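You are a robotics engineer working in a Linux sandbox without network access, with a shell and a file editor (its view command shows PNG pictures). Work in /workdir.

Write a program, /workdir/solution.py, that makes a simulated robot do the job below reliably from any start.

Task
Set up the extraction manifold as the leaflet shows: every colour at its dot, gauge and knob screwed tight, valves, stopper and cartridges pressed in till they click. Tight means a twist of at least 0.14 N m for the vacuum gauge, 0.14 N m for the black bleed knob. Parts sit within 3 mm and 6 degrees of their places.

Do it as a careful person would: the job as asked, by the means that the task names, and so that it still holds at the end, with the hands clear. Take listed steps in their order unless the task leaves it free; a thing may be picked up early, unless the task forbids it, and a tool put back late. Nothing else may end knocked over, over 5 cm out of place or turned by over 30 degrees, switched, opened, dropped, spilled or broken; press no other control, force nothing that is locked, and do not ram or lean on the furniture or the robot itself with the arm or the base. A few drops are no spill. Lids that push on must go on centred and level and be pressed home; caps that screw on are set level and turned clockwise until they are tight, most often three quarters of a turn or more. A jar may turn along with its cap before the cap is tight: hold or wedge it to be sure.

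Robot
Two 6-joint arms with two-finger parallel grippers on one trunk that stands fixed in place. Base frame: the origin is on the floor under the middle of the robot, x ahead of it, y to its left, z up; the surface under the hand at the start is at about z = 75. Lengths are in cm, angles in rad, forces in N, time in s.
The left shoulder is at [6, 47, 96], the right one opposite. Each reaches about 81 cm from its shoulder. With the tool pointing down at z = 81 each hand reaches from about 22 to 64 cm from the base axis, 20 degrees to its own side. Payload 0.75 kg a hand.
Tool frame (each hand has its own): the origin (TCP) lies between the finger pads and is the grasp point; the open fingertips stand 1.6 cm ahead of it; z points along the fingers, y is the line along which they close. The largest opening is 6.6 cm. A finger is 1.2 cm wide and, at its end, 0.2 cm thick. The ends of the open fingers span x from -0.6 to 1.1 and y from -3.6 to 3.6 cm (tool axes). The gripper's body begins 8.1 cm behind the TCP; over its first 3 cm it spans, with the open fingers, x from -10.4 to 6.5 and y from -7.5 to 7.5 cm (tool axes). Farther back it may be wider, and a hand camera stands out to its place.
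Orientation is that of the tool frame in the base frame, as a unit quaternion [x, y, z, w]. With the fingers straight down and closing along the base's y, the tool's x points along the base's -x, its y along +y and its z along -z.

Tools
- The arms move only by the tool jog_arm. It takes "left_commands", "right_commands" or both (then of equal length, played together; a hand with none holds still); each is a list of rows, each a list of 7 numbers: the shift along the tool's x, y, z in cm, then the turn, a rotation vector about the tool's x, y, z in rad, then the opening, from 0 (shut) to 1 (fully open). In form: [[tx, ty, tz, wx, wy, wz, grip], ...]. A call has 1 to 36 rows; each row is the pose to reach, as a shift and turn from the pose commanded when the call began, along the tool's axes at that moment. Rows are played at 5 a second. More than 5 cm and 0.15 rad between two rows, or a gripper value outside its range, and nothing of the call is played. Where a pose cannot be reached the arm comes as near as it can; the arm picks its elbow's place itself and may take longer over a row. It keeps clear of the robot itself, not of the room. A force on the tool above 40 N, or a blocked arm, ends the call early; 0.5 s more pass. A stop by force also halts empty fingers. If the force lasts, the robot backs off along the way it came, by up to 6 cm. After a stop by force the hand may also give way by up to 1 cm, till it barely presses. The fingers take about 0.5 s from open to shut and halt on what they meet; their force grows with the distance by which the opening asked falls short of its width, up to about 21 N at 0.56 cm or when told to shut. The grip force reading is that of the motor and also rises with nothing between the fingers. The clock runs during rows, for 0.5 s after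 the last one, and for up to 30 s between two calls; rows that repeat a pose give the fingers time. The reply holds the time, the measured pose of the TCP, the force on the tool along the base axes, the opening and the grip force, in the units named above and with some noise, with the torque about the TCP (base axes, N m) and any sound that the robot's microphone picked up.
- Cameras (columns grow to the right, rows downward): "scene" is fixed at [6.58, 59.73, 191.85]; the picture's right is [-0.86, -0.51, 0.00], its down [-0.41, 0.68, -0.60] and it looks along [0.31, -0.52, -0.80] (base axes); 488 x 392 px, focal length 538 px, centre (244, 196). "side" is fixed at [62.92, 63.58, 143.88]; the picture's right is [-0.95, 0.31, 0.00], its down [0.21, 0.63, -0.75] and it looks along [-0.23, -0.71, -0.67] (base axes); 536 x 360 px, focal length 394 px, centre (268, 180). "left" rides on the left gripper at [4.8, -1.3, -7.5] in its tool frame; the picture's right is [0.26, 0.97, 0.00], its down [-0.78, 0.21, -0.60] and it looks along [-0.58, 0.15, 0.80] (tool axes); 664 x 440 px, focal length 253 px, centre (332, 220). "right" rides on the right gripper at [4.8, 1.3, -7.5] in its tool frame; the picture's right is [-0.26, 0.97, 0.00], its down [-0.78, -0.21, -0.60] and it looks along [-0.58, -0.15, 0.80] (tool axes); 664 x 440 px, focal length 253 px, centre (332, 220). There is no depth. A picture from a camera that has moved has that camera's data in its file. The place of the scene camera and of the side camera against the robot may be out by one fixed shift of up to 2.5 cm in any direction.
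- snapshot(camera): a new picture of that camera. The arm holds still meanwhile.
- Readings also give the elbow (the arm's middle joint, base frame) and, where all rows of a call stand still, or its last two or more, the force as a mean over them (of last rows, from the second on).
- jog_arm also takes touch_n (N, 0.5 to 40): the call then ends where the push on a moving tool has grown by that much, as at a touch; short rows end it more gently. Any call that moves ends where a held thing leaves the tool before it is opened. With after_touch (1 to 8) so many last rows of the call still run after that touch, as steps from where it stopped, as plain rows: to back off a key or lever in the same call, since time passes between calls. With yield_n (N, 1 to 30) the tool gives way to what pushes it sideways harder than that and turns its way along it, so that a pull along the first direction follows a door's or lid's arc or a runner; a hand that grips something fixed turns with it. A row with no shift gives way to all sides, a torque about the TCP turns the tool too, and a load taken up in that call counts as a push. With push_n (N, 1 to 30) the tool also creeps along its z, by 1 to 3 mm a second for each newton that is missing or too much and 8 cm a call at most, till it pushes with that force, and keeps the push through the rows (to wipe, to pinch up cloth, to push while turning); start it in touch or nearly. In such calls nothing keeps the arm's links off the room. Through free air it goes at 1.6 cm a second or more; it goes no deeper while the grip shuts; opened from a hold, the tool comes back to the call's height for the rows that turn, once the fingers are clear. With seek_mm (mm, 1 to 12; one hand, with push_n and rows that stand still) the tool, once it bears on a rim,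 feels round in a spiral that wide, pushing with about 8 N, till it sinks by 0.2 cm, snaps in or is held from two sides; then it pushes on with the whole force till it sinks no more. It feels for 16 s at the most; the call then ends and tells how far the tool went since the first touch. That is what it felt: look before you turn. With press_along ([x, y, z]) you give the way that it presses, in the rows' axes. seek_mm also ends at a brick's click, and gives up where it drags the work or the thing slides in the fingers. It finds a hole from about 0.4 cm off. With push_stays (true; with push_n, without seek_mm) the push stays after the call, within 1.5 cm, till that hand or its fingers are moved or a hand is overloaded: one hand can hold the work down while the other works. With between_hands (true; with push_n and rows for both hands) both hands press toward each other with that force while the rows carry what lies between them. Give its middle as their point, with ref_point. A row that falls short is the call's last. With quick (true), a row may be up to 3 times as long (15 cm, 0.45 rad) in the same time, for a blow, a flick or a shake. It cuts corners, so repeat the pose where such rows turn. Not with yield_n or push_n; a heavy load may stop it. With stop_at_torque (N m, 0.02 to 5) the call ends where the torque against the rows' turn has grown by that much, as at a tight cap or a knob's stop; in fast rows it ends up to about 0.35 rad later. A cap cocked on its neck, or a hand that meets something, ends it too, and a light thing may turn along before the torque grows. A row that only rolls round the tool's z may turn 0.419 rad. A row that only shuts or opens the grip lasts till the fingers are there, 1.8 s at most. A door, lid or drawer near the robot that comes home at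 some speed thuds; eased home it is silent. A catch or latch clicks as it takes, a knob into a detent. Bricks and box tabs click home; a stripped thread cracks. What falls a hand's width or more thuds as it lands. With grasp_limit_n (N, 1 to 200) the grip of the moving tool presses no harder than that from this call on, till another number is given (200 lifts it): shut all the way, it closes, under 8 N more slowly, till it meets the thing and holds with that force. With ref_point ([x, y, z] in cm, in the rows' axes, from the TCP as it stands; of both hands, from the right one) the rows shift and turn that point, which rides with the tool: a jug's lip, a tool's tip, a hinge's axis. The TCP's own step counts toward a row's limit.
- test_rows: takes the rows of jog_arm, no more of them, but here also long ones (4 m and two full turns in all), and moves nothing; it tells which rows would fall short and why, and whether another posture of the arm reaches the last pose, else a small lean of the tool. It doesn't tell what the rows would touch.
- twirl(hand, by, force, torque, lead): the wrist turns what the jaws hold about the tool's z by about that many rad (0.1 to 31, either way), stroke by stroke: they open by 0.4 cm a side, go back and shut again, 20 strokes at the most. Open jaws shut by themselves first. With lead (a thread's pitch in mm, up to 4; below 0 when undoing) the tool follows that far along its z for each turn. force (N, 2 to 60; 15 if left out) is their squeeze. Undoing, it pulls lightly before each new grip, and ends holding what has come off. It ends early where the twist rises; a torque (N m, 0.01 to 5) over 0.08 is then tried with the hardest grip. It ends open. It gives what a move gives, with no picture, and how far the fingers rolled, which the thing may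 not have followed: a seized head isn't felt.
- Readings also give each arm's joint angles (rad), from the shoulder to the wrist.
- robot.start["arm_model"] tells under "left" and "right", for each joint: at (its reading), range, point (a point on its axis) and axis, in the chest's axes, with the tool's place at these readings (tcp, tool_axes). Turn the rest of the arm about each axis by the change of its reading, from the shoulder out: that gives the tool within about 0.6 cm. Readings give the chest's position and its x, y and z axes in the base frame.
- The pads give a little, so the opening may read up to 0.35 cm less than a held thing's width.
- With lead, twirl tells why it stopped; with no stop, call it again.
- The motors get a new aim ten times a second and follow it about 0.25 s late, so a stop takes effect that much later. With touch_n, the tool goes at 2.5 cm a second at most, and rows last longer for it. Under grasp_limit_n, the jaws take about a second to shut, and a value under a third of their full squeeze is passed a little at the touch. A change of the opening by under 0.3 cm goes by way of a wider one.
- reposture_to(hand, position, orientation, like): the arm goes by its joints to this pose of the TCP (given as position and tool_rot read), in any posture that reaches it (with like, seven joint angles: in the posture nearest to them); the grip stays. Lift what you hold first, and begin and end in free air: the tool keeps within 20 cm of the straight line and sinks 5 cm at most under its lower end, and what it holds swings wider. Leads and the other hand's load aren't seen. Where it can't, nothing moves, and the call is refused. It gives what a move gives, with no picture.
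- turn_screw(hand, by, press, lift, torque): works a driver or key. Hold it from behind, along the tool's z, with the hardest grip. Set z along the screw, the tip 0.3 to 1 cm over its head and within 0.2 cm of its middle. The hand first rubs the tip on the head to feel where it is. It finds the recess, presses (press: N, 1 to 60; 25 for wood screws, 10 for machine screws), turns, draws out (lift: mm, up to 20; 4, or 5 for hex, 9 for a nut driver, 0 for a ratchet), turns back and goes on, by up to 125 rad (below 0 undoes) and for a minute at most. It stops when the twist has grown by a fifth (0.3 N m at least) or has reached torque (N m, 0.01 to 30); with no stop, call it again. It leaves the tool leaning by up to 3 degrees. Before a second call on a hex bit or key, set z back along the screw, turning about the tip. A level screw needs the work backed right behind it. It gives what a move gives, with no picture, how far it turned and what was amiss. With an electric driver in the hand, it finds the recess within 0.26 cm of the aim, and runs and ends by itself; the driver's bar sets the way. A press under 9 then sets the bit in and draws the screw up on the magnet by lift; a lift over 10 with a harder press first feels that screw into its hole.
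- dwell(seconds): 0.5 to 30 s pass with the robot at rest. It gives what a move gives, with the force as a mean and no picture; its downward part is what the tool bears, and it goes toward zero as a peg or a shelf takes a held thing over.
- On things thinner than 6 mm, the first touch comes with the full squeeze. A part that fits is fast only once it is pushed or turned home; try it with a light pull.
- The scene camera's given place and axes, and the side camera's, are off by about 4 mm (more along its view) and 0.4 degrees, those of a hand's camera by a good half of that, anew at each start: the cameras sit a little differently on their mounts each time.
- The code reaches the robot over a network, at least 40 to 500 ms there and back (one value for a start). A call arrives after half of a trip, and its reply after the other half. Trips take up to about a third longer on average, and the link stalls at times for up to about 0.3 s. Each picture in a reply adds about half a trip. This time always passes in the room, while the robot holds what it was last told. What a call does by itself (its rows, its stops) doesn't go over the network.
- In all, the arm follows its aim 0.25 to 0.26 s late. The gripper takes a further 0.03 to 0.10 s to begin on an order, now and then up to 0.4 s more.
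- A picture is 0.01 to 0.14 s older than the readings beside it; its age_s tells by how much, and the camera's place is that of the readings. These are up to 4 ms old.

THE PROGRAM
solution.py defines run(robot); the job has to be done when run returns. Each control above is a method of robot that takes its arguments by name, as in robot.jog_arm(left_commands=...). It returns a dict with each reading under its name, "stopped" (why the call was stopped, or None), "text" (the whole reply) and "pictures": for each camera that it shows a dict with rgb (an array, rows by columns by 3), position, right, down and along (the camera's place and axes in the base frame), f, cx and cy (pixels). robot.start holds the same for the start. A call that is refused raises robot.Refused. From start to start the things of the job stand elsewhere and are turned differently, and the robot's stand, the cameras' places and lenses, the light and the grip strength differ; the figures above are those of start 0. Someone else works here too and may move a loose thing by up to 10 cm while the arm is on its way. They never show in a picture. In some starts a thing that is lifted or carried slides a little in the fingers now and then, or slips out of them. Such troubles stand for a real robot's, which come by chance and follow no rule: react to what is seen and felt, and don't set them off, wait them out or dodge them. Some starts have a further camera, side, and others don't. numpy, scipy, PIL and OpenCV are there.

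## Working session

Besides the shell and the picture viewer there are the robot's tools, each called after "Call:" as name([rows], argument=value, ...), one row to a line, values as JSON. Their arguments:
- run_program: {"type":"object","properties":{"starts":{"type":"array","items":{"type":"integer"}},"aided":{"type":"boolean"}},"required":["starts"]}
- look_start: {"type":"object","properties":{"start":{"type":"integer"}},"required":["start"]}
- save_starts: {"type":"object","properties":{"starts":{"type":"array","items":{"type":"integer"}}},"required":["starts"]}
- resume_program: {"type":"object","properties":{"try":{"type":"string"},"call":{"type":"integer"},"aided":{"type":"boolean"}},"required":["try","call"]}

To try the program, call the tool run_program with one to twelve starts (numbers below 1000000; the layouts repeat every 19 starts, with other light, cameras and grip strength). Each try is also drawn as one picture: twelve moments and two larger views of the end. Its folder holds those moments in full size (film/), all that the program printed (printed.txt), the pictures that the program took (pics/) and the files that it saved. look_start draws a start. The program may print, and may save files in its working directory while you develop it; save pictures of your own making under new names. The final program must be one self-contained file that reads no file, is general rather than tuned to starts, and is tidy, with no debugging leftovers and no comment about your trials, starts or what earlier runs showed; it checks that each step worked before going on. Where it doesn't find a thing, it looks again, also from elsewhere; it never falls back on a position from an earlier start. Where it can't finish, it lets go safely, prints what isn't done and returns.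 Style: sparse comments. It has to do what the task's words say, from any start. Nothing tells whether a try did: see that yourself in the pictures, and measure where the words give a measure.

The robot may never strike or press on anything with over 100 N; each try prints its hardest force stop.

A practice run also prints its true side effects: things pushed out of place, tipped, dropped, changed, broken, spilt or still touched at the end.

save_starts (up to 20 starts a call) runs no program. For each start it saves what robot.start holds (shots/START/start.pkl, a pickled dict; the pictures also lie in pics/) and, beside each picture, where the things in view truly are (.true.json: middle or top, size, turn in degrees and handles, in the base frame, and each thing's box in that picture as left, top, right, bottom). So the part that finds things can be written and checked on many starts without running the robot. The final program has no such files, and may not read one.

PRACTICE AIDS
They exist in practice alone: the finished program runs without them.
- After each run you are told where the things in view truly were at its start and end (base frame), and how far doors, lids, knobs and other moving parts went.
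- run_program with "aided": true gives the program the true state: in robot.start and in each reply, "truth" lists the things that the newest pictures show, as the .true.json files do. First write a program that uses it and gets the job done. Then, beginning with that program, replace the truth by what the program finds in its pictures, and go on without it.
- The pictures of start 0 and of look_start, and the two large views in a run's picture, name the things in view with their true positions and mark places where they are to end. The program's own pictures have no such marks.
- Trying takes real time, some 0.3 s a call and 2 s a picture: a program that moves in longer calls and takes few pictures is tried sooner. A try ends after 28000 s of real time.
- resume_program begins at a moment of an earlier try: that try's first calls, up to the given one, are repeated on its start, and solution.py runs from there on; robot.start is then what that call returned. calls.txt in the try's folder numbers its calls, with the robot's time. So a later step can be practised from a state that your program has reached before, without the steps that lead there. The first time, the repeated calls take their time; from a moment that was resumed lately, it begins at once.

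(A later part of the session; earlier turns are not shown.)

```bash
cd /workdir/dev; ls; wc -l p*.py; cat mk.sh mkfinal.sh; cat p6_job.py
```

```text
a1.py
a2.py
a3.py
a4.py
a5.py
ba.py
base0.py
crop.py
dbg.py
e1.py
e2.py
e3.py
e4.py
e5.py
e6.py
e7.py
e8.py
e9.py
ed.py
kin.py
lay.py
lg.py
mk.sh
mkfinal.sh
models0.py
mos.py
nt.sh
p1_motion.py
p2_vision.py
p3_models.py
p4_world.py
p5_room.py
p6_job.py
p7_run.py
score.py
t1.py
t10.py
t11.py
t12.py
t13.py
t14.py
t15.py
t16.py
t17.py
t18.py
t19.py
t2.py
t20.py
t21.py
t22.py
t23.py
t24.py
t3.py
t4.py
t5.py
t6.py
t7.py
t8.py
t9.py
tune.py
vlib.py
  352 p1_motion.py
  312 p2_vision.py
  125 p3_models.py
  233 p4_world.py
  138 p5_room.py
  728 p6_job.py
   10 p7_run.py
 1898 total
#!/bin/bash
# mk.sh experiment.py [run_dir call]
cd /workdir/dev
cat p1_motion.py p2_vision.py p3_models.py p4_world.py p5_room.py p6_job.py dbg.py $1 > ../solution.py
if [ -n "$2" ]; then python - $2 $3 >> ../solution.py <<'P'
import sys,base64,zlib
print('RESUME=(%s,%r)'%(sys.argv[2],base64.b64encode(zlib.compress(open(f'../runs/{sys.argv[1]}/ck{sys.argv[2]}.pkl','rb').read())).decode()))
P
fi
python -m py_compile ../solution.py && echo built
#!/bin/bash
cd /workdir/dev
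cat p1_motion.py p2_vision.py p3_models.py p4_world.py p5_room.py p6_job.py p7_run.py | grep -v '#D$' > ../solution.py
python -m py_compile ../solution.py && python -m pyflakes ../solution.py 2>/dev/null; grep -nE "note\(|checkpoint|TRUTH" ../solution.py; wc -l ../solution.py


# ---------------------------------------------------------------- the job

SCREW_PLACE, FILL_PLACE = np.array([26.5, 12., np.pi / 2]), np.array([26.5, -2.5, np.pi / 2])
VIEWS = {"left": [(52, 17, 0.4), (55, 20, -1.4), (62, 4, -0.5), (40, -8, -1.)],
         "right": [(57, -38, -0.6), (57, -40, 1.4), (58, -18, 0.6), (40, -12, 1.)]}


def view(target, facing, distance, tilt=0.55):
    """The tool pose from which the hand camera has the target in the free part of its picture."""
    T = tool([0, 0, 0], facing, tilt - 0.33)
    return shifted(T, target - distance * (np.sin(tilt) * flat(facing) - np.cos(tilt) * UP) - at(T, [4.8, 0, -7.5]))


def upright(T, hold, tip):
    """The tool pose near T in which a held part stands upright with its lower end at `tip`."""
    axis = np.cross(T[:3, :3] @ hold[:3, 2], UP)
    R = spin(axis / np.sinc(np.arcsin(np.linalg.norm(axis)) / np.pi)) @ T[:3, :3]
    return frame(tip - R @ hold[:3, 3], R)


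def holding(part, P, facing, lean):
    """The tool pose that has a part standing at P between its pads."""
    return pinch(at(P, [0, 0, part.grasp]), facing, lean, 0.05 if part.kind in PORTS else 0.27)


class Hands:
    """Looking, travelling, gripping and dragging."""

    def __init__(self, robot):
        self.link = Link(robot)
        self.left, self.right = self.arms = [Arm(self.link, name) for name in ("left", "right")]
        self.world = World(self.link, self.arms)
        self.drags, self.shot, self.taken_at, self.taken_level = 0, None, None, 0.

    def rest_pose(self, arm):
        side = np.sign(arm.shoulder[1])
        return tool([30, 42 * side, 104], -0.2 * side)

    def use(self, arm):
        for other in self.arms:
            if other is not arm and np.linalg.norm(other.pose[:3, 3] - self.rest_pose(other)[:3, 3]) > 4:
                self.travel(other, self.rest_pose(other))

    def within_reach(self, arm, T):
        for _ in range(30):
            if arm.solve(T, 0., 0.5) is not None:
                return T
            T = shifted(T, -0.7 * flat(arm.bearing(at(T, [0, 0, -HAND]))))
        raise Trouble(f"the {arm.name} arm cannot get near {np.round(T[:3, 3], 1)}")

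    def outline(self, arm):
        points = hand_points(min(arm.read("opening"), FULL_OPEN))
        return points if arm.load is None else np.vstack([points, at(arm.hold, shell(arm.load.blocks))])

    def clear(self, arm, T):
        """T, or a pose near it that is within reach and over all that stands there."""
        ground = Ground(self.world, 1.2)
        for _ in range(2):
            T = self.within_reach(arm, shifted(T, max(ground.depth(at(T, self.outline(arm))).max() + 1.5, 0) * UP))
        return T

    def travel(self, arm, T, step=4.):
        """Rises, crosses over all that stands in the way, and sinks to T."""
        if arm.unsure:
            self.go(arm, self.clear(arm, arm.pose))
            before = arm.pose  #D
            arm.reposture(arm.command)
            note('resync', nudge(before, arm.pose, before[:3, 3]))  #D
        start, end = arm.joints, arm.solve(T)
        if end is None:
            raise Trouble(f"the {arm.name} arm cannot reach {np.round(T[:3, 3], 1)}")
        ground, points = Ground(self.world, 1.2), self.outline(arm)
        n = int(np.abs((end - start) * [55, 35, 35, 20, 20, 12]).max() / 2) + 2
        poses = [arm.skew(q) @ arm.forward(q) for q in np.linspace(start, end, n)]
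        for _ in range(2):
            need = np.array([P[2, 3] + max(ground.depth(at(P, points)).max() + 1.5, 0) for P in poses])
            need = np.max([need, np.r_[need[1:], 0], np.r_[0, need[:-1]]], 0)
            need = np.minimum(np.maximum.accumulate(need), np.maximum.accumulate(need[::-1])[::-1])
            poses = [self.within_reach(arm, shifted(P, (z - P[2, 3]) * UP)) for P, z in zip(poses, need)]
        poses = poses[:-1:2] + poses[-1:]
        ends = [self.within_reach(arm, shifted(P, t * (Q[2, 3] - P[2, 3]) * UP))
                for P, Q in ((arm.pose, poses[0]), (T, poses[-1])) for t in (0.5, 0.75)]
        route = ends[:2] * int(poses[0][2, 3] - arm.pose[2, 3] > 6) + poses + ends[:1:-1] * int(poses[-1][2, 3] - T[2, 3] > 6)
        self.go(arm, *route, T, step=step)

    def go(self, arm, *poses, step=3.):
        self.check(arm, arm.move(*poses, step=step))

    def check(self, arm, stopped):
        load = arm.load
        if load is not None and (arm.read("opening") < 0.3 or "left the tool" in str(stopped)):
            arm.load = None
            if isinstance(load, Part):
                load.rest(None, arm.pose @ arm.hold)
            else:
                load.level = 0.
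                self.world.put(load, arm.pose @ arm.hold, 2., 0.2)
            checkpoint(self, 'dropped ' + load.name)  #D
            raise Trouble(f"the {load.name} slipped out of the fingers")
        if stopped:
            raise Trouble(f"the {arm.name} arm was stopped: {stopped}")

    def look(self, arm, *things):
        """Takes a picture and updates the things from it. Returns those that it showed."""
        self.shot = self.world.snap(arm)
        seen = [thing for thing in things if self.world.sight(arm, self.shot, thing)]
        note('look', arm.name, [t.name[:3] + ('+' if t in seen else '-') for t in things], *[self.world.x[self.world.index[t]] for t in seen[:2]])  #D
        return seen

    def look_at(self, arm, target, facing, distance, *things):
        self.use(arm)
        self.travel(arm, self.clear(arm, view(np.array(target, float), facing, distance)), 4.5)
        return self.look(arm, *things)

    def nearer_arm(self, point):
        return min(self.arms, key=lambda arm: np.linalg.norm(arm.shoulder[:2] - point[:2]))

    def find(self, thing):
        """Looks for a thing where it was, then from all round."""
        world, group = self.world, self.world.joined(thing)
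        if thing.known:
            p = at(world.pose(thing), [0, 0, 3])
            arm = self.nearer_arm(p)
            for turn, distance in ((0, 34), (0.6, 40), (-0.6, 30)):
                if self.look_at(arm, p, arm.bearing(p) + turn, distance, *group):
                    return
        for x, y in [(x, y) for y in (-15, -35, 8, 28) for x in (38, 58)]:
            arm = self.nearer_arm(np.array([x, y]))
            if self.look_at(arm, [x, y, world.bench + 2], arm.bearing([x, y]) * 0.6, 38, *group):
                return
        raise Trouble(f"the {thing.name} is not to be seen")

    def survey(self):
        world = self.world
        for arm in self.arms:
            arm.reposture(arm.solve(self.rest_pose(arm)))
        for arm in self.arms:
            for x, y, facing in VIEWS[arm.name]:
                self.look_at(arm, [x, y, world.bench + 2], facing, 38, *world.things)
        for thing in world.things:
            if not thing.known:
                self.find(thing)
        for arm, holder in ((self.right, world.valves), (self.left, world.tubes)):
            self.use(arm)
            p = at(world.pose(holder), [0, 0, 24]) - [8, 0, 0]
            for turn in (-2., -0.7, 0.7, 2.):
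                self.travel(arm, self.within_reach(arm, tool(p, arm.bearing(p) + turn)))
                self.look(arm, *(thing for thing in world.things if not thing.loose))
            note('mount', arm.errors[21:24], np.sqrt(np.diag(world.P))[world.index[arm][21:24]])  #D

    def close_in(self, arm, thing, aim, heights, part=None):
        """Comes down on the pose that `aim` gives, looking at the thing from a far and a near height."""
        first, bias = aim(), np.zeros(3)
        far, near = -heights[0] * first[:3, 2], heights[1] * unit(UP - first[:3, 2])

        def seen_from(move, offset):
            move(arm, self.within_reach(arm, shifted(aim(), offset)))
            seen = self.look(arm, thing)
            if part is not None:
                self.world.locate(arm, self.shot, part)
            if gap(first, aim()) > 2.5:
                raise Trouble(f"the {thing.name} has moved")
            return seen

        if not (seen_from(self.travel, far) and seen_from(self.go, near)):
            self.find(thing)
            self.use(arm)
            seen_from(self.travel, far)
            seen_from(self.go, near)
        for _ in range(3):
            self.go(arm, shifted(aim(), bias), step=1.5)
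            off = (arm.pose - aim())[:3, 3]
            note('at', off)  #D
            if np.linalg.norm(off * [1, 1, 0.7]) < 0.4:
                return
            bias -= 0.7 * off * (off[2] < 0.4)
            seen_from(self.go, near)
        self.go(arm, shifted(aim(), bias), step=1.5)

    def close(self, arm, width):
        before, opening = arm.read("opening"), arm.jaws(width + 0.25, 0)
        note('close', width, opening, arm.read('grip_force'))  #D
        if not width - 0.55 < opening < width + 0.3:
            arm.jaws(before)
            raise Trouble(f"the {arm.name} fingers closed to {opening} cm instead of {width}")

    def take_hold(self, thing, grip):
        arm = grip.arm
        self.use(arm)
        arm.jaws(grip.opening)
        self.close_in(arm, thing, lambda: self.world.pose(thing) @ grip.T, (9, 3.5))
        self.close(arm, grip.width)

    def drag(self, thing, grips, wish, shortfall, enough):
        world = self.world
        for _ in range(8):
            if shortfall(world.x[world.index[thing]]) <= enough:
                return
            self.drags += 1
            grip, way = plan_drag(world, thing, grips, wish, shortfall, self.drags)
            note('drag', thing.name, grip.arm.name, grip.T[:3, 3], grip.facing, grip.lean, grip.motion, way[0], way[-1], plan_drag.best[0], len(plan_drag.best[3]))  #D
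            arm, first = grip.arm, world.pose(thing)
            self.take_hold(thing, grip)
            error = world.pose(thing)[:3, 3] - first[:3, 3]
            poses = [frame([x, y, world.bench + 0.1] + error * (1 - k / len(way)), rot_z(yaw)) for k, (x, y, yaw) in enumerate(way)]
            try:
                self.go(arm, *[T @ grip.T for T in poses], step=1.2)
            finally:
                arm.relax()
                note('dragged', arm.pose[:3, 3] - (poses[-1] @ grip.T)[:3, 3], arm.read('opening'))  #D
                world.put(thing, arm.pose @ inv(grip.T), 0.7, 0.06)
                arm.jaws(grip.opening)
            self.travel(arm, self.within_reach(arm, shifted(arm.pose, 9 * UP)))
            if not self.look(arm, thing):
                self.find(thing)
        raise Trouble(f"the {thing.name} does not follow the hand")

    def best_hold(self, arm, part, P, lean, rise, ground):
        """The cost and facing of the best way to hold a part that stands at P."""
        points, out = hand_points(part.width + 0.9), []
        for facing in arm.bearing(P[:3, 3]) + np.linspace(-1.5, 1.5, 31):
            T = holding(part, P, facing, lean)
            wrist = at(T, [0, 0, -HAND]) - arm.shoulder
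            far, roll = np.linalg.norm(wrist + rise * UP), abs(wrap(facing - heading(wrist)))
            touching = [np.sqrt((g.depth(at(T, points)) > -0.1).sum()) for g in ground]
            out.append((1e3 * (far > WRIST_REACH or (lean > 0 and roll > 1.2)) + roll + 10 * touching[0] + touching[1], facing))
        return min(out)

    def pick(self, arm, part, goal, headroom):
        """Grips a part and draws it out of its holder. Returns a tool pose that would hold it at the goal."""
        world = self.world
        if part.home is None:
            self.recover(part)
        self.use(arm)
        rise = 0 if part.home is world.lid else part.home.mouth - part.home.seat + 0.9
        ground, options = [Ground(world, margin, part) for margin in (0.2, 0.7)], []
        for lean in np.arange(0, 0.75, 0.07):
            (a, here), (b, there) = (self.best_hold(arm, part, P, lean, r, ground) for P, r in ((world.where(part), rise), (goal, headroom)))
            options.append((a + b + 8 * lean, lean, here, there))
        cost, lean, here, there = min(options)
        note('pick', part.name, round(cost, 1), lean, round(here, 2), round(there, 2))  #D
        if cost > 1e3:
            raise Trouble(f"the {part.name} is out of reach")
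        arm.jaws(part.width + 1.3)
        self.close_in(arm, part.home, lambda: holding(part, world.where(part), here, lean), (10, 3.2), part)
        self.close(arm, part.width)
        part.rest(None, world.where(part))
        self.lift(arm, part, part.place, rise)
        return holding(part, goal, there, lean)

    def lift(self, arm, load, P, rise):
        hold = inv(arm.pose) @ P
        aside = at(hold, [0, 0, load.grasp])[1]
        arm.load, arm.hold, self.taken_at = load, shifted(hold, [0, -aside, 0]), arm.pose
        if rise:
            self.rise(arm, rise)
        self.review(arm)

    def review(self, arm, *things):
        """Looks at how the load sits in the fingers."""
        self.look(arm, *things)
        self.world.in_hand(arm, self.shot)

    def part_aim(self, arm, thing, mouth, T):
        return lambda height: upright(T, arm.hold, at(self.world.pose(thing), mouth) + height * UP)

    def thing_aim(self, arm, level):
        return lambda height: self.world.pose(self.world.chamber) @ frame((level + height) * UP) @ inv(arm.hold)

    def offset(self, arm, aim):
        """How far the lower end of the load is from the mouth that it is aimed at."""
        return (arm.pose @ arm.hold)[:3, 3] - (aim(0) @ arm.hold)[:3, 3]

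    def bring(self, arm, thing, aim, heights):
        """Carries the load over its place and lowers it, looking from each height but the last."""
        if np.linalg.norm(self.offset(arm, aim)[:2]) > 1.5:
            self.travel(arm, self.within_reach(arm, aim(heights[0])))
< truncated lines 364-511 >
...* depth and np.linalg.norm(off[:2]) < 0.5:
                part.rest(chamber, frame(stud - depth * UP))
                return self.let_go(arm, part.width + 1.1)
            arm.relax()
            self.go(arm, *turning[::-1], nudged(turning[0], np.r_[0, 0, 0, 0, 0, 0.4], pivot))
        raise Trouble(f"the {part.name} does not take its thread")

    def regrip(self, arm, part, stud):
        """Rolls the open hand back and centres it on the part."""
        world = self.world
        if arm.roll(-2.6, stop_at_torque=0.2):
            self.rise(arm, 4)
            arm.roll(-2.6)
        world.loosen(world.chamber, 0.25, 0.02)
        self.look(arm, world.chamber)
        if not world.locate(arm, self.shot, part, 0, 0.2, 0.3):
            self.rise(arm, 4)
            self.inspect(arm, part)
        p = at(world.where(part), [0, 0, part.grasp + 0.05])
        part.place = frame([*stud[:2], part.place[2, 3]])
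        T = pinch(p, arm.bearing(p) + 2.6, 0, 0)
        note('stroke', part.place[2, 3] - stud[2], nudge(T, arm.pose, p))  #D
        if np.linalg.norm(arm.pose[:2, 3] - T[:2, 3]) > 1.5:
            self.travel(arm, shifted(T, 3 * UP))
        if np.abs(nudge(T, arm.pose, p) * [1, 1, 0.6, 5, 5, 0]).max() > 0.15:
            self.go(arm, shifted(T, 0.6 * UP), T, step=0.5)

    def screw(self, name):
        world, arm, chamber = self.world, self.left, self.world.chamber
        part, stud = world.parts[name], np.array([PORTS[name], 0, STUD_TOP])
        if part.home is not chamber:
            self.move_chamber(SCREW_PLACE)
            self.start_thread(arm, part, stud)
        else:
            p = at(world.where(part), [0, 0, part.grasp + 4])
            self.travel(arm, pinch(p, arm.bearing(p) + 2.6, 0, 0))
        for _ in range(12):
            self.regrip(arm, part, stud)
            arm.jaws(0, limit=40 / part.width)
            if arm.roll(2.6, 0.25, stop_at_torque=0.08) and self.tighten(arm):
                break
            self.let_go(arm, part.width + 1.5)
        else:
            raise Trouble(f"the {name} does not get tight")
        self.let_go(arm, part.width + 1.1)
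        self.rise(arm, 5)
        self.inspect(arm, part)
        note('screwed', part.place[2, 3] - stud[2])  #D
        part.place = frame([*stud[:2], part.place[2, 3]])
        if part.place[2, 3] > stud[2] - THREADS[name][1] + 0.2:
            raise Trouble(f"the {name} binds before it is home")

    def tighten(self, arm):
        """Turns on with the hardest grip. True once the wrist is wound up by a twist of some 0.25 N m."""
        arm.jaws(0)
        for _ in range(8):
            before = arm.joints[5]
            arm.roll(before + 0.036)
            note('tighten', arm.joints[5] - before, arm.command[5] - arm.joints[5], arm.read('ft_torque'))  #D
            if arm.command[5] - arm.joints[5] > 0.029:
                return True
        return False

    def fetch(self, thing, drags, lifts):
        """Drags the rack or the lid until a hand can lift it and set it on the chamber, and lifts it."""
        world = self.world
        self.find(world.chamber)
        if not thing.level:
            self.move_chamber(FILL_PLACE)
        self.find(thing)
        goal = world.x[world.index[world.chamber]]
        lifts = [g for g in lifts if g.strain(goal, world.bench + RIM + 1)[0] == 0]
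        if not lifts:
            raise Trouble("the chamber is out of reach")

        def shortfalls(states):
            ground = Ground(world, 1., thing)
            return np.array([g.strain(states, world.bench + 7)[0] +
                             np.sqrt((ground.depth(carried(states, g.points, world.bench + thing.level - 0.1)) > 0).sum(-1)) for g in lifts])

        if not thing.level:
            self.drag(thing, drags, goal + [17, 0, 0], lambda states: shortfalls(states).min(0), 0.8)
        state = world.x[world.index[thing]]
        awkward = [g.strain(state, world.bench)[1] + 2 * g.strain(goal, world.bench + RIM)[1] for g in lifts]
        grip = lifts[np.argmin(10 * shortfalls(state) + awkward)]
        note('lift', thing.name, grip.arm.name, grip.facing, shortfalls(state), np.array(awkward))  #D
        arm, p = grip.arm, at(world.pose(world.chamber), [0, 0, 6])
        self.look_at(arm, p, arm.bearing(p), 28, world.chamber)
        self.take_hold(thing, grip)
        thing.known, self.taken_level = False, thing.level
        self.lift(arm, thing, world.pose(thing), 2.5)
        checkpoint(self, thing.name + ' held')  #D
        for aside in (11, 15, 8):
            self.travel(arm, self.clear(arm, shifted(self.thing_aim(arm, RIM)(1.5), [aside, 0, 0])))
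            if self.look(arm, *world.joined(world.chamber)):
                break
        return arm

    def check_seat(self, arm, thing):
        """Makes sure that the rack or the lid lies level, centred and at its full depth."""
        world = self.world
        p = at(world.pose(world.chamber), [0, 0, 8])
        for turn in (0.4, -0.4, 0.9):
            self.look_at(arm, p, arm.bearing(p) + turn, 24, world.chamber)
            T = world.pose(world.chamber) @ frame(thing.level * UP)
            fit = Fit(self.shot, arm.camera(self.shot.T), thing.body, T, np.diag(np.square([0.4] * 3 + [0.04] * 3)), T[:3, 3],
                      world.scenery(thing))
            corners = np.array([[x, y, 0] for x in (-9, 9) for y in (-4, 4)])
            off = at(inv(T) @ fit.T, corners) - corners
            note('seat', thing.name, round(fit.share, 2), round(fit.count), np.abs(off).max(0), off[:, 2])  #D
            if fit.share > 0.55 and fit.count > 30 and np.abs(off).max() < 0.5:
                self.look(arm, thing)
                return True
        return False

    def settled(self, thing, level):
        """Whether the rack or the lid, last let go over the chamber, has come to lie in its place."""
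        world = self.world
        if np.linalg.norm((world.pose(thing) - world.pose(world.chamber))[:2, 3]) > 3:
            return False
        thing.level = level
        world.put(thing, world.pose(world.chamber), 0.2, 0.02)
        for _ in range(2):
            if self.check_seat(self.nearer_arm(world.pose(thing)[:3, 3]), thing):
                return True
            self.find(thing)
        return False

    def dip(self, arm, aim):
        """Starts the rack in with one corner first, and levels it along the walls."""
        world = self.world
        side = np.sign(at(inv(world.pose(world.chamber)), arm.shoulder)) * [1, 1, 0]
        corner = side * [10.5, 4.1, 0]

        def pose(roll, pitch, inward, depth):
            T = frame(corner - inward * side + (RIM - depth) * UP, spin([-side[1] * roll, side[0] * pitch, 0]))
            return world.pose(world.chamber) @ T @ frame(-corner) @ inv(arm.hold)

        for _ in range(3):
            self.travel(arm, self.within_reach(arm, aim(3.5)), 2.)
            self.review(arm)
            self.go(arm, pose(0.22, 0.08, 0.45, -0.9), pose(0.22, 0.08, 0.45, 0.85), pose(0.22, 0.08, -0.3, 0.9),
                    pose(0.22, 0, -0.3, 1.), pose(0.1, 0, -0.3, 1.1), pose(0, 0, -0.1, 1.3), aim(-1.5), step=0.4)
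            self.review(arm)
            note('dipped', self.offset(arm, aim), (arm.pose @ arm.hold)[:2, 2], arm.read('opening'))  #D
            if at(arm.pose @ arm.hold, shell(world.rack.body[:1]))[:, 2].max() < world.bench + RIM - 0.4:
                return
        raise Trouble("the rack does not go in")

    def set_rack(self):
        world, rack, chamber = self.world, self.world.rack, self.world.chamber
        drags = [Grip(arm, [end * 10.1, 0, 7.3], side * np.pi / 2, lean, 0.4, 2.4)
                 for arm, end, side, lean in itertools.product(self.arms, (1, -1), (1, -1), (0, 0.3, 0.55))]
        lifts = [Grip(arm, [0, 0, RACK_TOP + 0.2], facing, 0, 3.9, 5.4) for arm in self.arms for facing in (0, np.pi)]
        if self.settled(rack, FLOOR):
            return
        arm = self.fetch(rack, drags, lifts)
        aim = self.thing_aim(arm, RIM)
        self.dip(arm, aim)
        # Any deeper, and the backs of the fingers wedge between the walls.
        self.go(arm, aim(FLOOR - RIM + 1.4), step=1.)
        note('down', self.offset(arm, aim), arm.read('opening'))  #D
        if self.offset(arm, aim)[2] > FLOOR - RIM + 2.6:
            raise Trouble("the rack sticks in the chamber")
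        self.let_go(arm, 4.35)
        note('open', arm.read('opening'))  #D
        world.put(rack, world.pose(chamber))
        self.rise(arm, 8)
        if not self.settled(rack, FLOOR):
            raise Trouble("the rack is not seated")

    def set_tube(self, colour):
        world, arm, rack = self.world, self.left, self.world.rack
        if not rack.level:
            raise Impasse("the rack is not in the chamber")
        part, seat = world.parts[f"{colour} tube"], frame([DOTS[colour], 0, TUBE_SEAT])
        T = self.pick(arm, part, world.pose(rack) @ seat, RIM - FLOOR + 0.5)
        aim = self.part_aim(arm, rack, [DOTS[colour], 0, RACK_TOP], T)
        self.enter(arm, rack, aim, 5.5, 1.5)
        self.go(arm, aim(TUBE_SEAT + 0.1 - RACK_TOP), step=0.8)
        note('down', self.offset(arm, aim))  #D
        self.let_go(arm, part.width + 0.9)
        part.rest(rack, seat)
        self.rise(arm, 5)
        if self.inspect(arm, part)[2] > 0.5:
            raise Trouble(f"the {part.name} stands too high")

    def set_lid(self):
        world, lid, chamber = self.world, self.world.lid, self.world.chamber
        drags = [Grip(arm, [end * 8, 0, SOCKET_TOP + 0.15], facing, lean, 1.22, 2.2) for arm, end, facing, lean in
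                 itertools.product(self.arms, (1, -1), np.arange(12) * np.pi / 6, (0, 0.3, 0.55, 0.78))]
        lifts = [Grip(arm, [0, 0, 2.55], facing, 0, 2.9, 4.6) for arm in self.arms for facing in (0, np.pi)]
        if not world.rack.level:
            raise Impasse("the rack is not in the chamber")
        if self.settled(lid, RIM - PLUG):
            return
        arm = self.fetch(lid, drags, lifts)
        aim = self.thing_aim(arm, RIM)
        self.enter(arm, chamber, aim, 2.5, PLUG + 0.15)
        self.check(arm, arm.lean_on(6))
        note('down', self.offset(arm, aim), arm.read('opening'))  #D
        self.let_go(arm, 4.6)
        world.put(lid, world.pose(chamber))
        self.rise(arm, 5)
        if not self.settled(lid, RIM - PLUG):
            raise Trouble("the lid is not seated")

    def click_in(self, arm, aim):
        """Presses harder and harder, short of what would make the part slide in the fingers."""
        clicks = self.link.clicks
        self.go(arm, aim(min(self.offset(arm, aim)[2], -0.5)), step=0.3)
        note('entered', self.offset(arm, aim))  #D
        for force, sink in ((5, 0.2), (2.5, 0.1), (3, 0), (3, 0)):
            if self.link.clicks == clicks:
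                self.check(arm, arm.lean_on(force, sink))
        return self.link.clicks > clicks

    def plug(self, part):
        world, arm, lid = self.world, self.right, self.world.lid
        name, mouth = part.name, np.array([DOTS[part.colour or "black"], 0, SOCKET_TOP])
        if not lid.level:
            raise Impasse("the lid is not on the chamber")
        if part.kind == "cartridge":
            valve = world.parts[f"{part.colour} valve"]
            if valve.home is not lid:
                raise Impasse(f"the {valve.name} is missing")
            mouth[2] += valve.length - TIP
        inside = part.home is lid
        aim = self.part_aim(arm, lid, mouth, self.pick(arm, part, world.pose(lid) @ frame(mouth), 3))
        # A part that has gone in is never drawn out again, since the lid would come up with it.
        for first in (4, 2.5, 2.5, 2.5, 2.5):
            if part.clicked:
                break
            if not inside:
                self.bring(arm, lid, aim, (first, 1.3, 0.3))
                if np.linalg.norm(self.offset(arm, aim)[:2]) > 0.2:
                    continue
            part.clicked = self.click_in(arm, aim)
            note('clicked' if part.clicked else 'no click', self.offset(arm, aim))  #D
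            arm.relax()
            if not part.clicked:
                self.review(arm, lid)
            inside = inside or part.clicked or self.offset(arm, aim)[2] < -0.15
        if not inside:
            raise Trouble(f"the {name} does not go in")
        for _ in range(2):
            if np.linalg.norm(self.offset(arm, aim)[:2]) > 0.13:
                self.go(arm, aim(self.offset(arm, aim)[2]))
                note('straightened', self.offset(arm, aim))  #D
        self.let_go(arm, part.width + 1.1)
        part.rest(lid, frame(mouth - TIP * UP))
        self.rise(arm, 4)
        off = self.inspect(arm, part)
        if not part.clicked:
            raise Trouble(f"the {name} has not clicked")
        if np.linalg.norm(off[:2]) > 0.05 + 0.035 * part.grasp:
            raise Trouble(f"the {name} leans")

    def look_over(self):
        """Makes sure that the last parts have left the lid and the cartridges as they were."""
        world, arm, lid = self.world, self.right, self.world.lid
        if not lid.level or not self.check_seat(arm, lid):
            raise Impasse("the lid is not seated")
        for part in [part for part in lid.parts if part.kind == "cartridge"]:
            part.place = frame([DOTS[part.colour], 0, part.place[2, 3]])
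            if np.linalg.norm(self.inspect(arm, part)[:2]) > 0.27:
                self.plug(part)

    def far_first(self, arm, colours):
        T = self.world.pose(self.world.chamber)
        return sorted(colours, key=lambda colour: -np.linalg.norm(at(T, [DOTS[colour], 0, 0]) - arm.shoulder))

    def steps(self):
        parts = self.world.parts
        yield "finding the knob", self.find_knob
        for name in PORTS:
            yield f"screwing the {name} on", self.screw, name
        yield "setting the rack in", self.set_rack
        for colour in self.far_first(self.left, COLOURS):
            yield f"setting the {colour} tube in", self.set_tube, colour
        yield "setting the lid on", self.set_lid
        names = ["stopper" if colour == "black" else f"{colour} valve" for colour in self.far_first(self.right, DOTS)]
        for name in names + [f"{colour} cartridge" for colour in self.far_first(self.right, COLOURS)]:
            yield f"pressing the {name} in", self.plug, parts[name]
        yield "checking the manifold", self.look_over

    def attempt(self, title, step, *arguments):
        for _ in range(5):
            try:
                step(*arguments)
                return True
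            except Exception as trouble:
                print(f"{title}: {trouble}")
                note('TROUBLE', title, trouble, '' if isinstance(trouble, Trouble) else traceback.format_exc())  #D
                self.clear_hands()
                if isinstance(trouble, Impasse):
                    break
        return False

    def withdraw(self):
        for arm in self.arms:
            self.travel(arm, self.rest_pose(arm))
```

```bash
cd /workdir/dev; sed -n 222,385p p6_job.py; cat p7_run.py; cat dbg.py; cat e8.py
```

```text
        points, out = hand_points(part.width + 0.9), []
        for facing in arm.bearing(P[:3, 3]) + np.linspace(-1.5, 1.5, 31):
            T = holding(part, P, facing, lean)
            wrist = at(T, [0, 0, -HAND]) - arm.shoulder
            far, roll = np.linalg.norm(wrist + rise * UP), abs(wrap(facing - heading(wrist)))
            touching = [np.sqrt((g.depth(at(T, points)) > -0.1).sum()) for g in ground]
            out.append((1e3 * (far > WRIST_REACH or (lean > 0 and roll > 1.2)) + roll + 10 * touching[0] + touching[1], facing))
        return min(out)

    def pick(self, arm, part, goal, headroom):
        """Grips a part and draws it out of its holder. Returns a tool pose that would hold it at the goal."""
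        world = self.world
        if part.home is None:
            self.recover(part)
        self.use(arm)
        rise = 0 if part.home is world.lid else part.home.mouth - part.home.seat + 0.9
        ground, options = [Ground(world, margin, part) for margin in (0.2, 0.7)], []
        for lean in np.arange(0, 0.75, 0.07):
            (a, here), (b, there) = (self.best_hold(arm, part, P, lean, r, ground) for P, r in ((world.where(part), rise), (goal, headroom)))
            options.append((a + b + 8 * lean, lean, here, there))
        cost, lean, here, there = min(options)
        note('pick', part.name, round(cost, 1), lean, round(here, 2), round(there, 2))  #D
        if cost > 1e3:
            raise Trouble(f"the {part.name} is out of reach")
        arm.jaws(part.width + 1.3)
        self.close_in(arm, part.home, lambda: holding(part, world.where(part), here, lean), (10, 3.2), part)
        self.close(arm, part.width)
        part.rest(None, world.where(part))
        self.lift(arm, part, part.place, rise)
        return holding(part, goal, there, lean)

    def lift(self, arm, load, P, rise):
        hold = inv(arm.pose) @ P
        aside = at(hold, [0, 0, load.grasp])[1]
        arm.load, arm.hold, self.taken_at = load, shifted(hold, [0, -aside, 0]), arm.pose
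        if rise:
            self.rise(arm, rise)
        self.review(arm)

    def review(self, arm, *things):
        """Looks at how the load sits in the fingers."""
        self.look(arm, *things)
        self.world.in_hand(arm, self.shot)

    def part_aim(self, arm, thing, mouth, T):
        return lambda height: upright(T, arm.hold, at(self.world.pose(thing), mouth) + height * UP)

    def thing_aim(self, arm, level):
        return lambda height: self.world.pose(self.world.chamber) @ frame((level + height) * UP) @ inv(arm.hold)

    def offset(self, arm, aim):
        """How far the lower end of the load is from the mouth that it is aimed at."""
        return (arm.pose @ arm.hold)[:3, 3] - (aim(0) @ arm.hold)[:3, 3]

    def bring(self, arm, thing, aim, heights):
        """Carries the load over its place and lowers it, looking from each height but the last."""
        if np.linalg.norm(self.offset(arm, aim)[:2]) > 1.5:
            self.travel(arm, self.within_reach(arm, aim(heights[0])))
        else:
            self.go(arm, self.within_reach(arm, aim(heights[0])), step=1.)
        for k, height in enumerate(heights[1:]):
            before = aim(0)
            self.review(arm, thing)
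            if thing.astray:
                self.find(thing)
                self.use(arm)
            if gap(before, aim(0)) > 0.8 or gap(arm.pose, aim(heights[k])) > 4:
                self.travel(arm, self.within_reach(arm, aim(heights[k])), 1.5)
                self.review(arm, thing)
            self.go(arm, self.within_reach(arm, aim(height)), step=0.7)
        note('miss', self.offset(arm, aim), unspin((arm.pose @ inv(aim(0)))[:3, :3]))  #D

    def enter(self, arm, thing, aim, first, depth):
        """Starts the load into its opening, feeling round for it where it stands on the edge."""
        for height in (first, 2.5, 2.5):
            self.bring(arm, thing, aim, (height, 1.4, 0.4))
            self.go(arm, aim(-depth), step=0.4)
            note('entered', self.offset(arm, aim))  #D
            if self.offset(arm, aim)[2] > -0.6 * depth:
                ring = [shifted(aim(-depth), 0.35 * flat(a)) for a in np.arange(9) * np.pi / 4]
                self.check(arm, arm.press(aim(-depth), 1, ring + [aim(-depth)]))
                note('felt', self.offset(arm, aim))  #D
            if self.offset(arm, aim)[2] < -0.6 * depth:
                return
        raise Trouble(f"the {arm.load.name} does not go in")

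    def let_go(self, arm, width):
        arm.relax()
        arm.jaws(width)
        arm.load = None

    def rise(self, arm, height):
        self.go(arm, self.within_reach(arm, shifted(arm.pose, height * UP)), step=1.5)

    def inspect(self, arm, part):
        """How far from its seat a part stands that was just let go. It counts as lost where it is not seen."""
        world, thing, seat = self.world, part.home, part.place
        for turn in (None, 0.5, -0.5):
            if turn is None:
                self.look(arm, thing)
            else:
                if thing.astray:
                    self.find(thing)
                p = at(world.where(part), [0, 0, part.grasp])
                self.look_at(arm, p, arm.bearing(p) + turn, 18, thing)
            if world.locate(arm, self.shot, part, 0, 0.08, 0.25, 0.05):
                note('inspect', at(part.place, [0, 0, part.grasp]) - at(seat, [0, 0, part.grasp]))  #D
                return at(part.place, [0, 0, part.grasp]) - at(seat, [0, 0, part.grasp])
        part.rest(None, world.where(part))
        raise Trouble(f"the {part.name} is not in its place")

    def put_back(self, arm, T):
        """Stands the held part in its place in the holder."""
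        part = arm.load
        holder, seat = part.slot
        aim = self.part_aim(arm, holder, np.r_[seat[:2], holder.mouth], T)
        self.enter(arm, holder, aim, 4, min(holder.mouth - holder.seat, 1.5))
        self.go(arm, aim(holder.seat - holder.mouth + 0.1), step=0.7)
        self.let_go(arm, part.width + 1.1)
        part.rest(holder, frame(seat))
        self.rise(arm, 4)

    def recover(self, part):
        if not getattr(part, 'sought', 0):
            part.sought = 1
            p = np.r_[part.place[:2, 3], self.world.bench + 2]
            arm = self.nearer_arm(p)
            for turn, distance in ((0, 30), (0.8, 38), (-0.8, 38)):
                self.look_at(arm, p, arm.bearing(p) + turn, distance)
            note('lost', part.name, part.place[:3, 3], TRUTH.get(next((n for n in TRUTH if all(w in n for w in part.name.split())), '')))
        raise Trouble(f"the {part.name} is lost")

    def clear_hands(self):
        """After a trouble: puts down what is still held and lifts the hands clear."""
        for arm in self.arms:
            try:
                if arm.load is not None:
                    self.go(arm, self.clear(arm, arm.pose), step=1.)
                    if isinstance(arm.load, Part):
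                        self.put_back(arm, self.taken_at)
                    else:
                        self.travel(arm, self.taken_at)
                        arm.load.level = self.taken_level
                        self.world.put(arm.load, arm.pose @ arm.hold, 0.5, 0.05)
            except Exception as trouble:
                print(f"clearing the {arm.name} hand: {trouble}")
                note('TROUBLE', traceback.format_exc()[-400:])  #D
            try:
                if isinstance(arm.load, Part):
                    arm.load.rest(None, arm.pose @ arm.hold)
                if arm.grip == 0:
                    self.let_go(arm, arm.read("opening") + 1.1)
                if self.clear(arm, arm.pose)[2, 3] > arm.pose[2, 3] + 0.1:
                    self.go(arm, self.clear(arm, arm.pose), step=1.)
            except Exception as trouble:
                print(f"clearing the {arm.name} hand: {trouble}")
                note('TROUBLE', traceback.format_exc()[-400:])  #D


class Job(Hands):
    def move_chamber(self, wish):
        chamber, grips, z = self.world.chamber, [], RIM - 1.3
        for arm, side, flip in itertools.product(self.arms, (1, -1), (0, np.pi)):
            grips += [Grip(arm, [x, side * 4.59, z], flip, 0, 0.6, 3., "slide") for x in (-6, 0, 6)]


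def run(robot):
    job = Job(robot)
    if job.attempt("finding the things", job.survey):
        undone = [title for title, *step in job.steps() if not job.attempt(title, *step)]
    else:
        undone = ["the whole job"]
    job.attempt("drawing the hands back", job.withdraw)
    print("Not done: " + "; ".join(undone) if undone else "The manifold is set up.")


import pickle, time, io, re, os, traceback
np.set_printoptions(linewidth=200,suppress=True,precision=2)
LOG=[]; SHOTS=[]; TRUTH={}; BASE=[0]
def note(*a):
    with open('notes.txt','a') as f: print(f'{BASE[0]+len(LOG)}/{len(SHOTS)}',*[round(float(x),2) if isinstance(x,(float,np.floating)) else x for x in a],file=f)
_call=Link.call
def _truth(r):
    t=r.get('truth')
    if t:
        for x in (t if isinstance(t,list) else t.get('things',[])): TRUTH[x['name']]=x
def extra(r):
    return ' | '.join(l for l in r['text'].split('\n') if l.strip() and not re.match(r'(left|right)_(position|tool_rot|force|mean force|ft_torque|opening|grip_force|joint angles|elbow)|chest|clock|truth|stops so far|(left|right) joints allow',l))
def call(self,name,**o):
    r=_call(self,name,**o); _truth(r)
    LOG.append(dict(name=name,o=o,r={k:v for k,v in r.items() if k!='pictures'}))
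    e=extra(r)
    if not re.fullmatch(QUIET,e): note('>>',name,e[:500])
    return r
QUIET=r''
Link.call=call
JOB=[]
def picture(self,camera,tag=''):
    r=self.listen(self.robot.snapshot(camera=camera)); _truth(r); p=r['pictures'][camera]
    LOG.append(dict(name='snapshot',o=camera,r={}))
    SHOTS.append(dict(cam=camera,tag=tag,n=BASE[0]+len(LOG),pic=p,r={k:v for k,v in self.now.items() if k!='pictures'},truth=r.get('truth'),state=freeze(JOB[0]) if JOB else None))
    return p
Link.picture=picture
def save(): pickle.dump(dict(log=LOG,shots=SHOTS),open('data.pkl','wb'))
def freeze(job):
    class P(pickle.Pickler):
        def persistent_id(s,o):
            if isinstance(o,type) and globals().get(o.__name__) is o: return o.__name__
            if o is job.link.robot: return 'ROBOT'
            if isinstance(o,Shot): return 'NONE'
    job.link.now={k:v for k,v in job.link.now.items() if k!='pictures'}
    f=io.BytesIO(); P(f,2).dump(job); return f.getvalue()
def thaw(data,robot):
    class U(pickle.Unpickler):
        def persistent_load(s,n): return robot if n=='ROBOT' else None if n=='NONE' else globals()[n]
    job=U(io.BytesIO(data)).load(); W=job.world
    for p in W.parts.values():
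        q=Part(p.kind,p.colour); p.__dict__.update({k:v for k,v in q.__dict__.items() if k not in ('home','place') and (k in ('body','blocks','length','width','grasp') or k not in p.__dict__)})
    job.link.clicks=getattr(job.link,'clicks',0); job.done=getattr(job,'done',[])
    for t in W.things: t.astray=getattr(t,'astray',False)
    for a in job.arms: a.unsure=getattr(a,'unsure',True)
    for t,m in ((W.tubes,3.3),(W.valves,1.55),(W.cartridges,3.1)): t.mouth=m
    for t,q in ((W.chamber,make_chamber()),(W.rack,make_rack()),(W.lid,make_lid()),(W.stand,make_stand())):
        t.__dict__.update({k:v for k,v in q.__dict__.items() if k not in ('level','known','parts','astray')})
    return job
def checkpoint(job,tag):
    n=BASE[0]+len(LOG); open(f'ck{n}.pkl','wb').write(freeze(job)); note(f'== checkpoint {n} {tag} t={job.link.now["clock"]}')
def begin(robot):
    if RESUME: 
        import base64,zlib
        job=thaw(zlib.decompress(base64.b64decode(RESUME[1])),robot); BASE[0]=RESUME[0]
    else: job=Job(robot); job.done=[]
    JOB[:]=[job]; return job
RESUME=None
def guarded(fn):
    def run(robot):
        try: fn(begin(robot))
        except Exception:
            note(traceback.format_exc()); print(traceback.format_exc()[-300:])
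        finally: save()
    return run
def whole(J,skip=0,stop=99):
    import itertools
    for k,(title,*step) in enumerate(itertools.chain([('finding the things',J.survey)],J.steps())):
        if k>=stop: break
        if k<skip or title in J.done or re.sub(r'screwing the (\w+) on',r'screwing on the \1',title) in J.done: continue
        note('##',k,title)
        ok=J.attempt(title,*step); J.done.append(title); checkpoint(J,title)
        if not ok:
            print('NOT DONE',title)
            if k<1: break
    J.withdraw()


@guarded
def run(J):
    whole(J)
```

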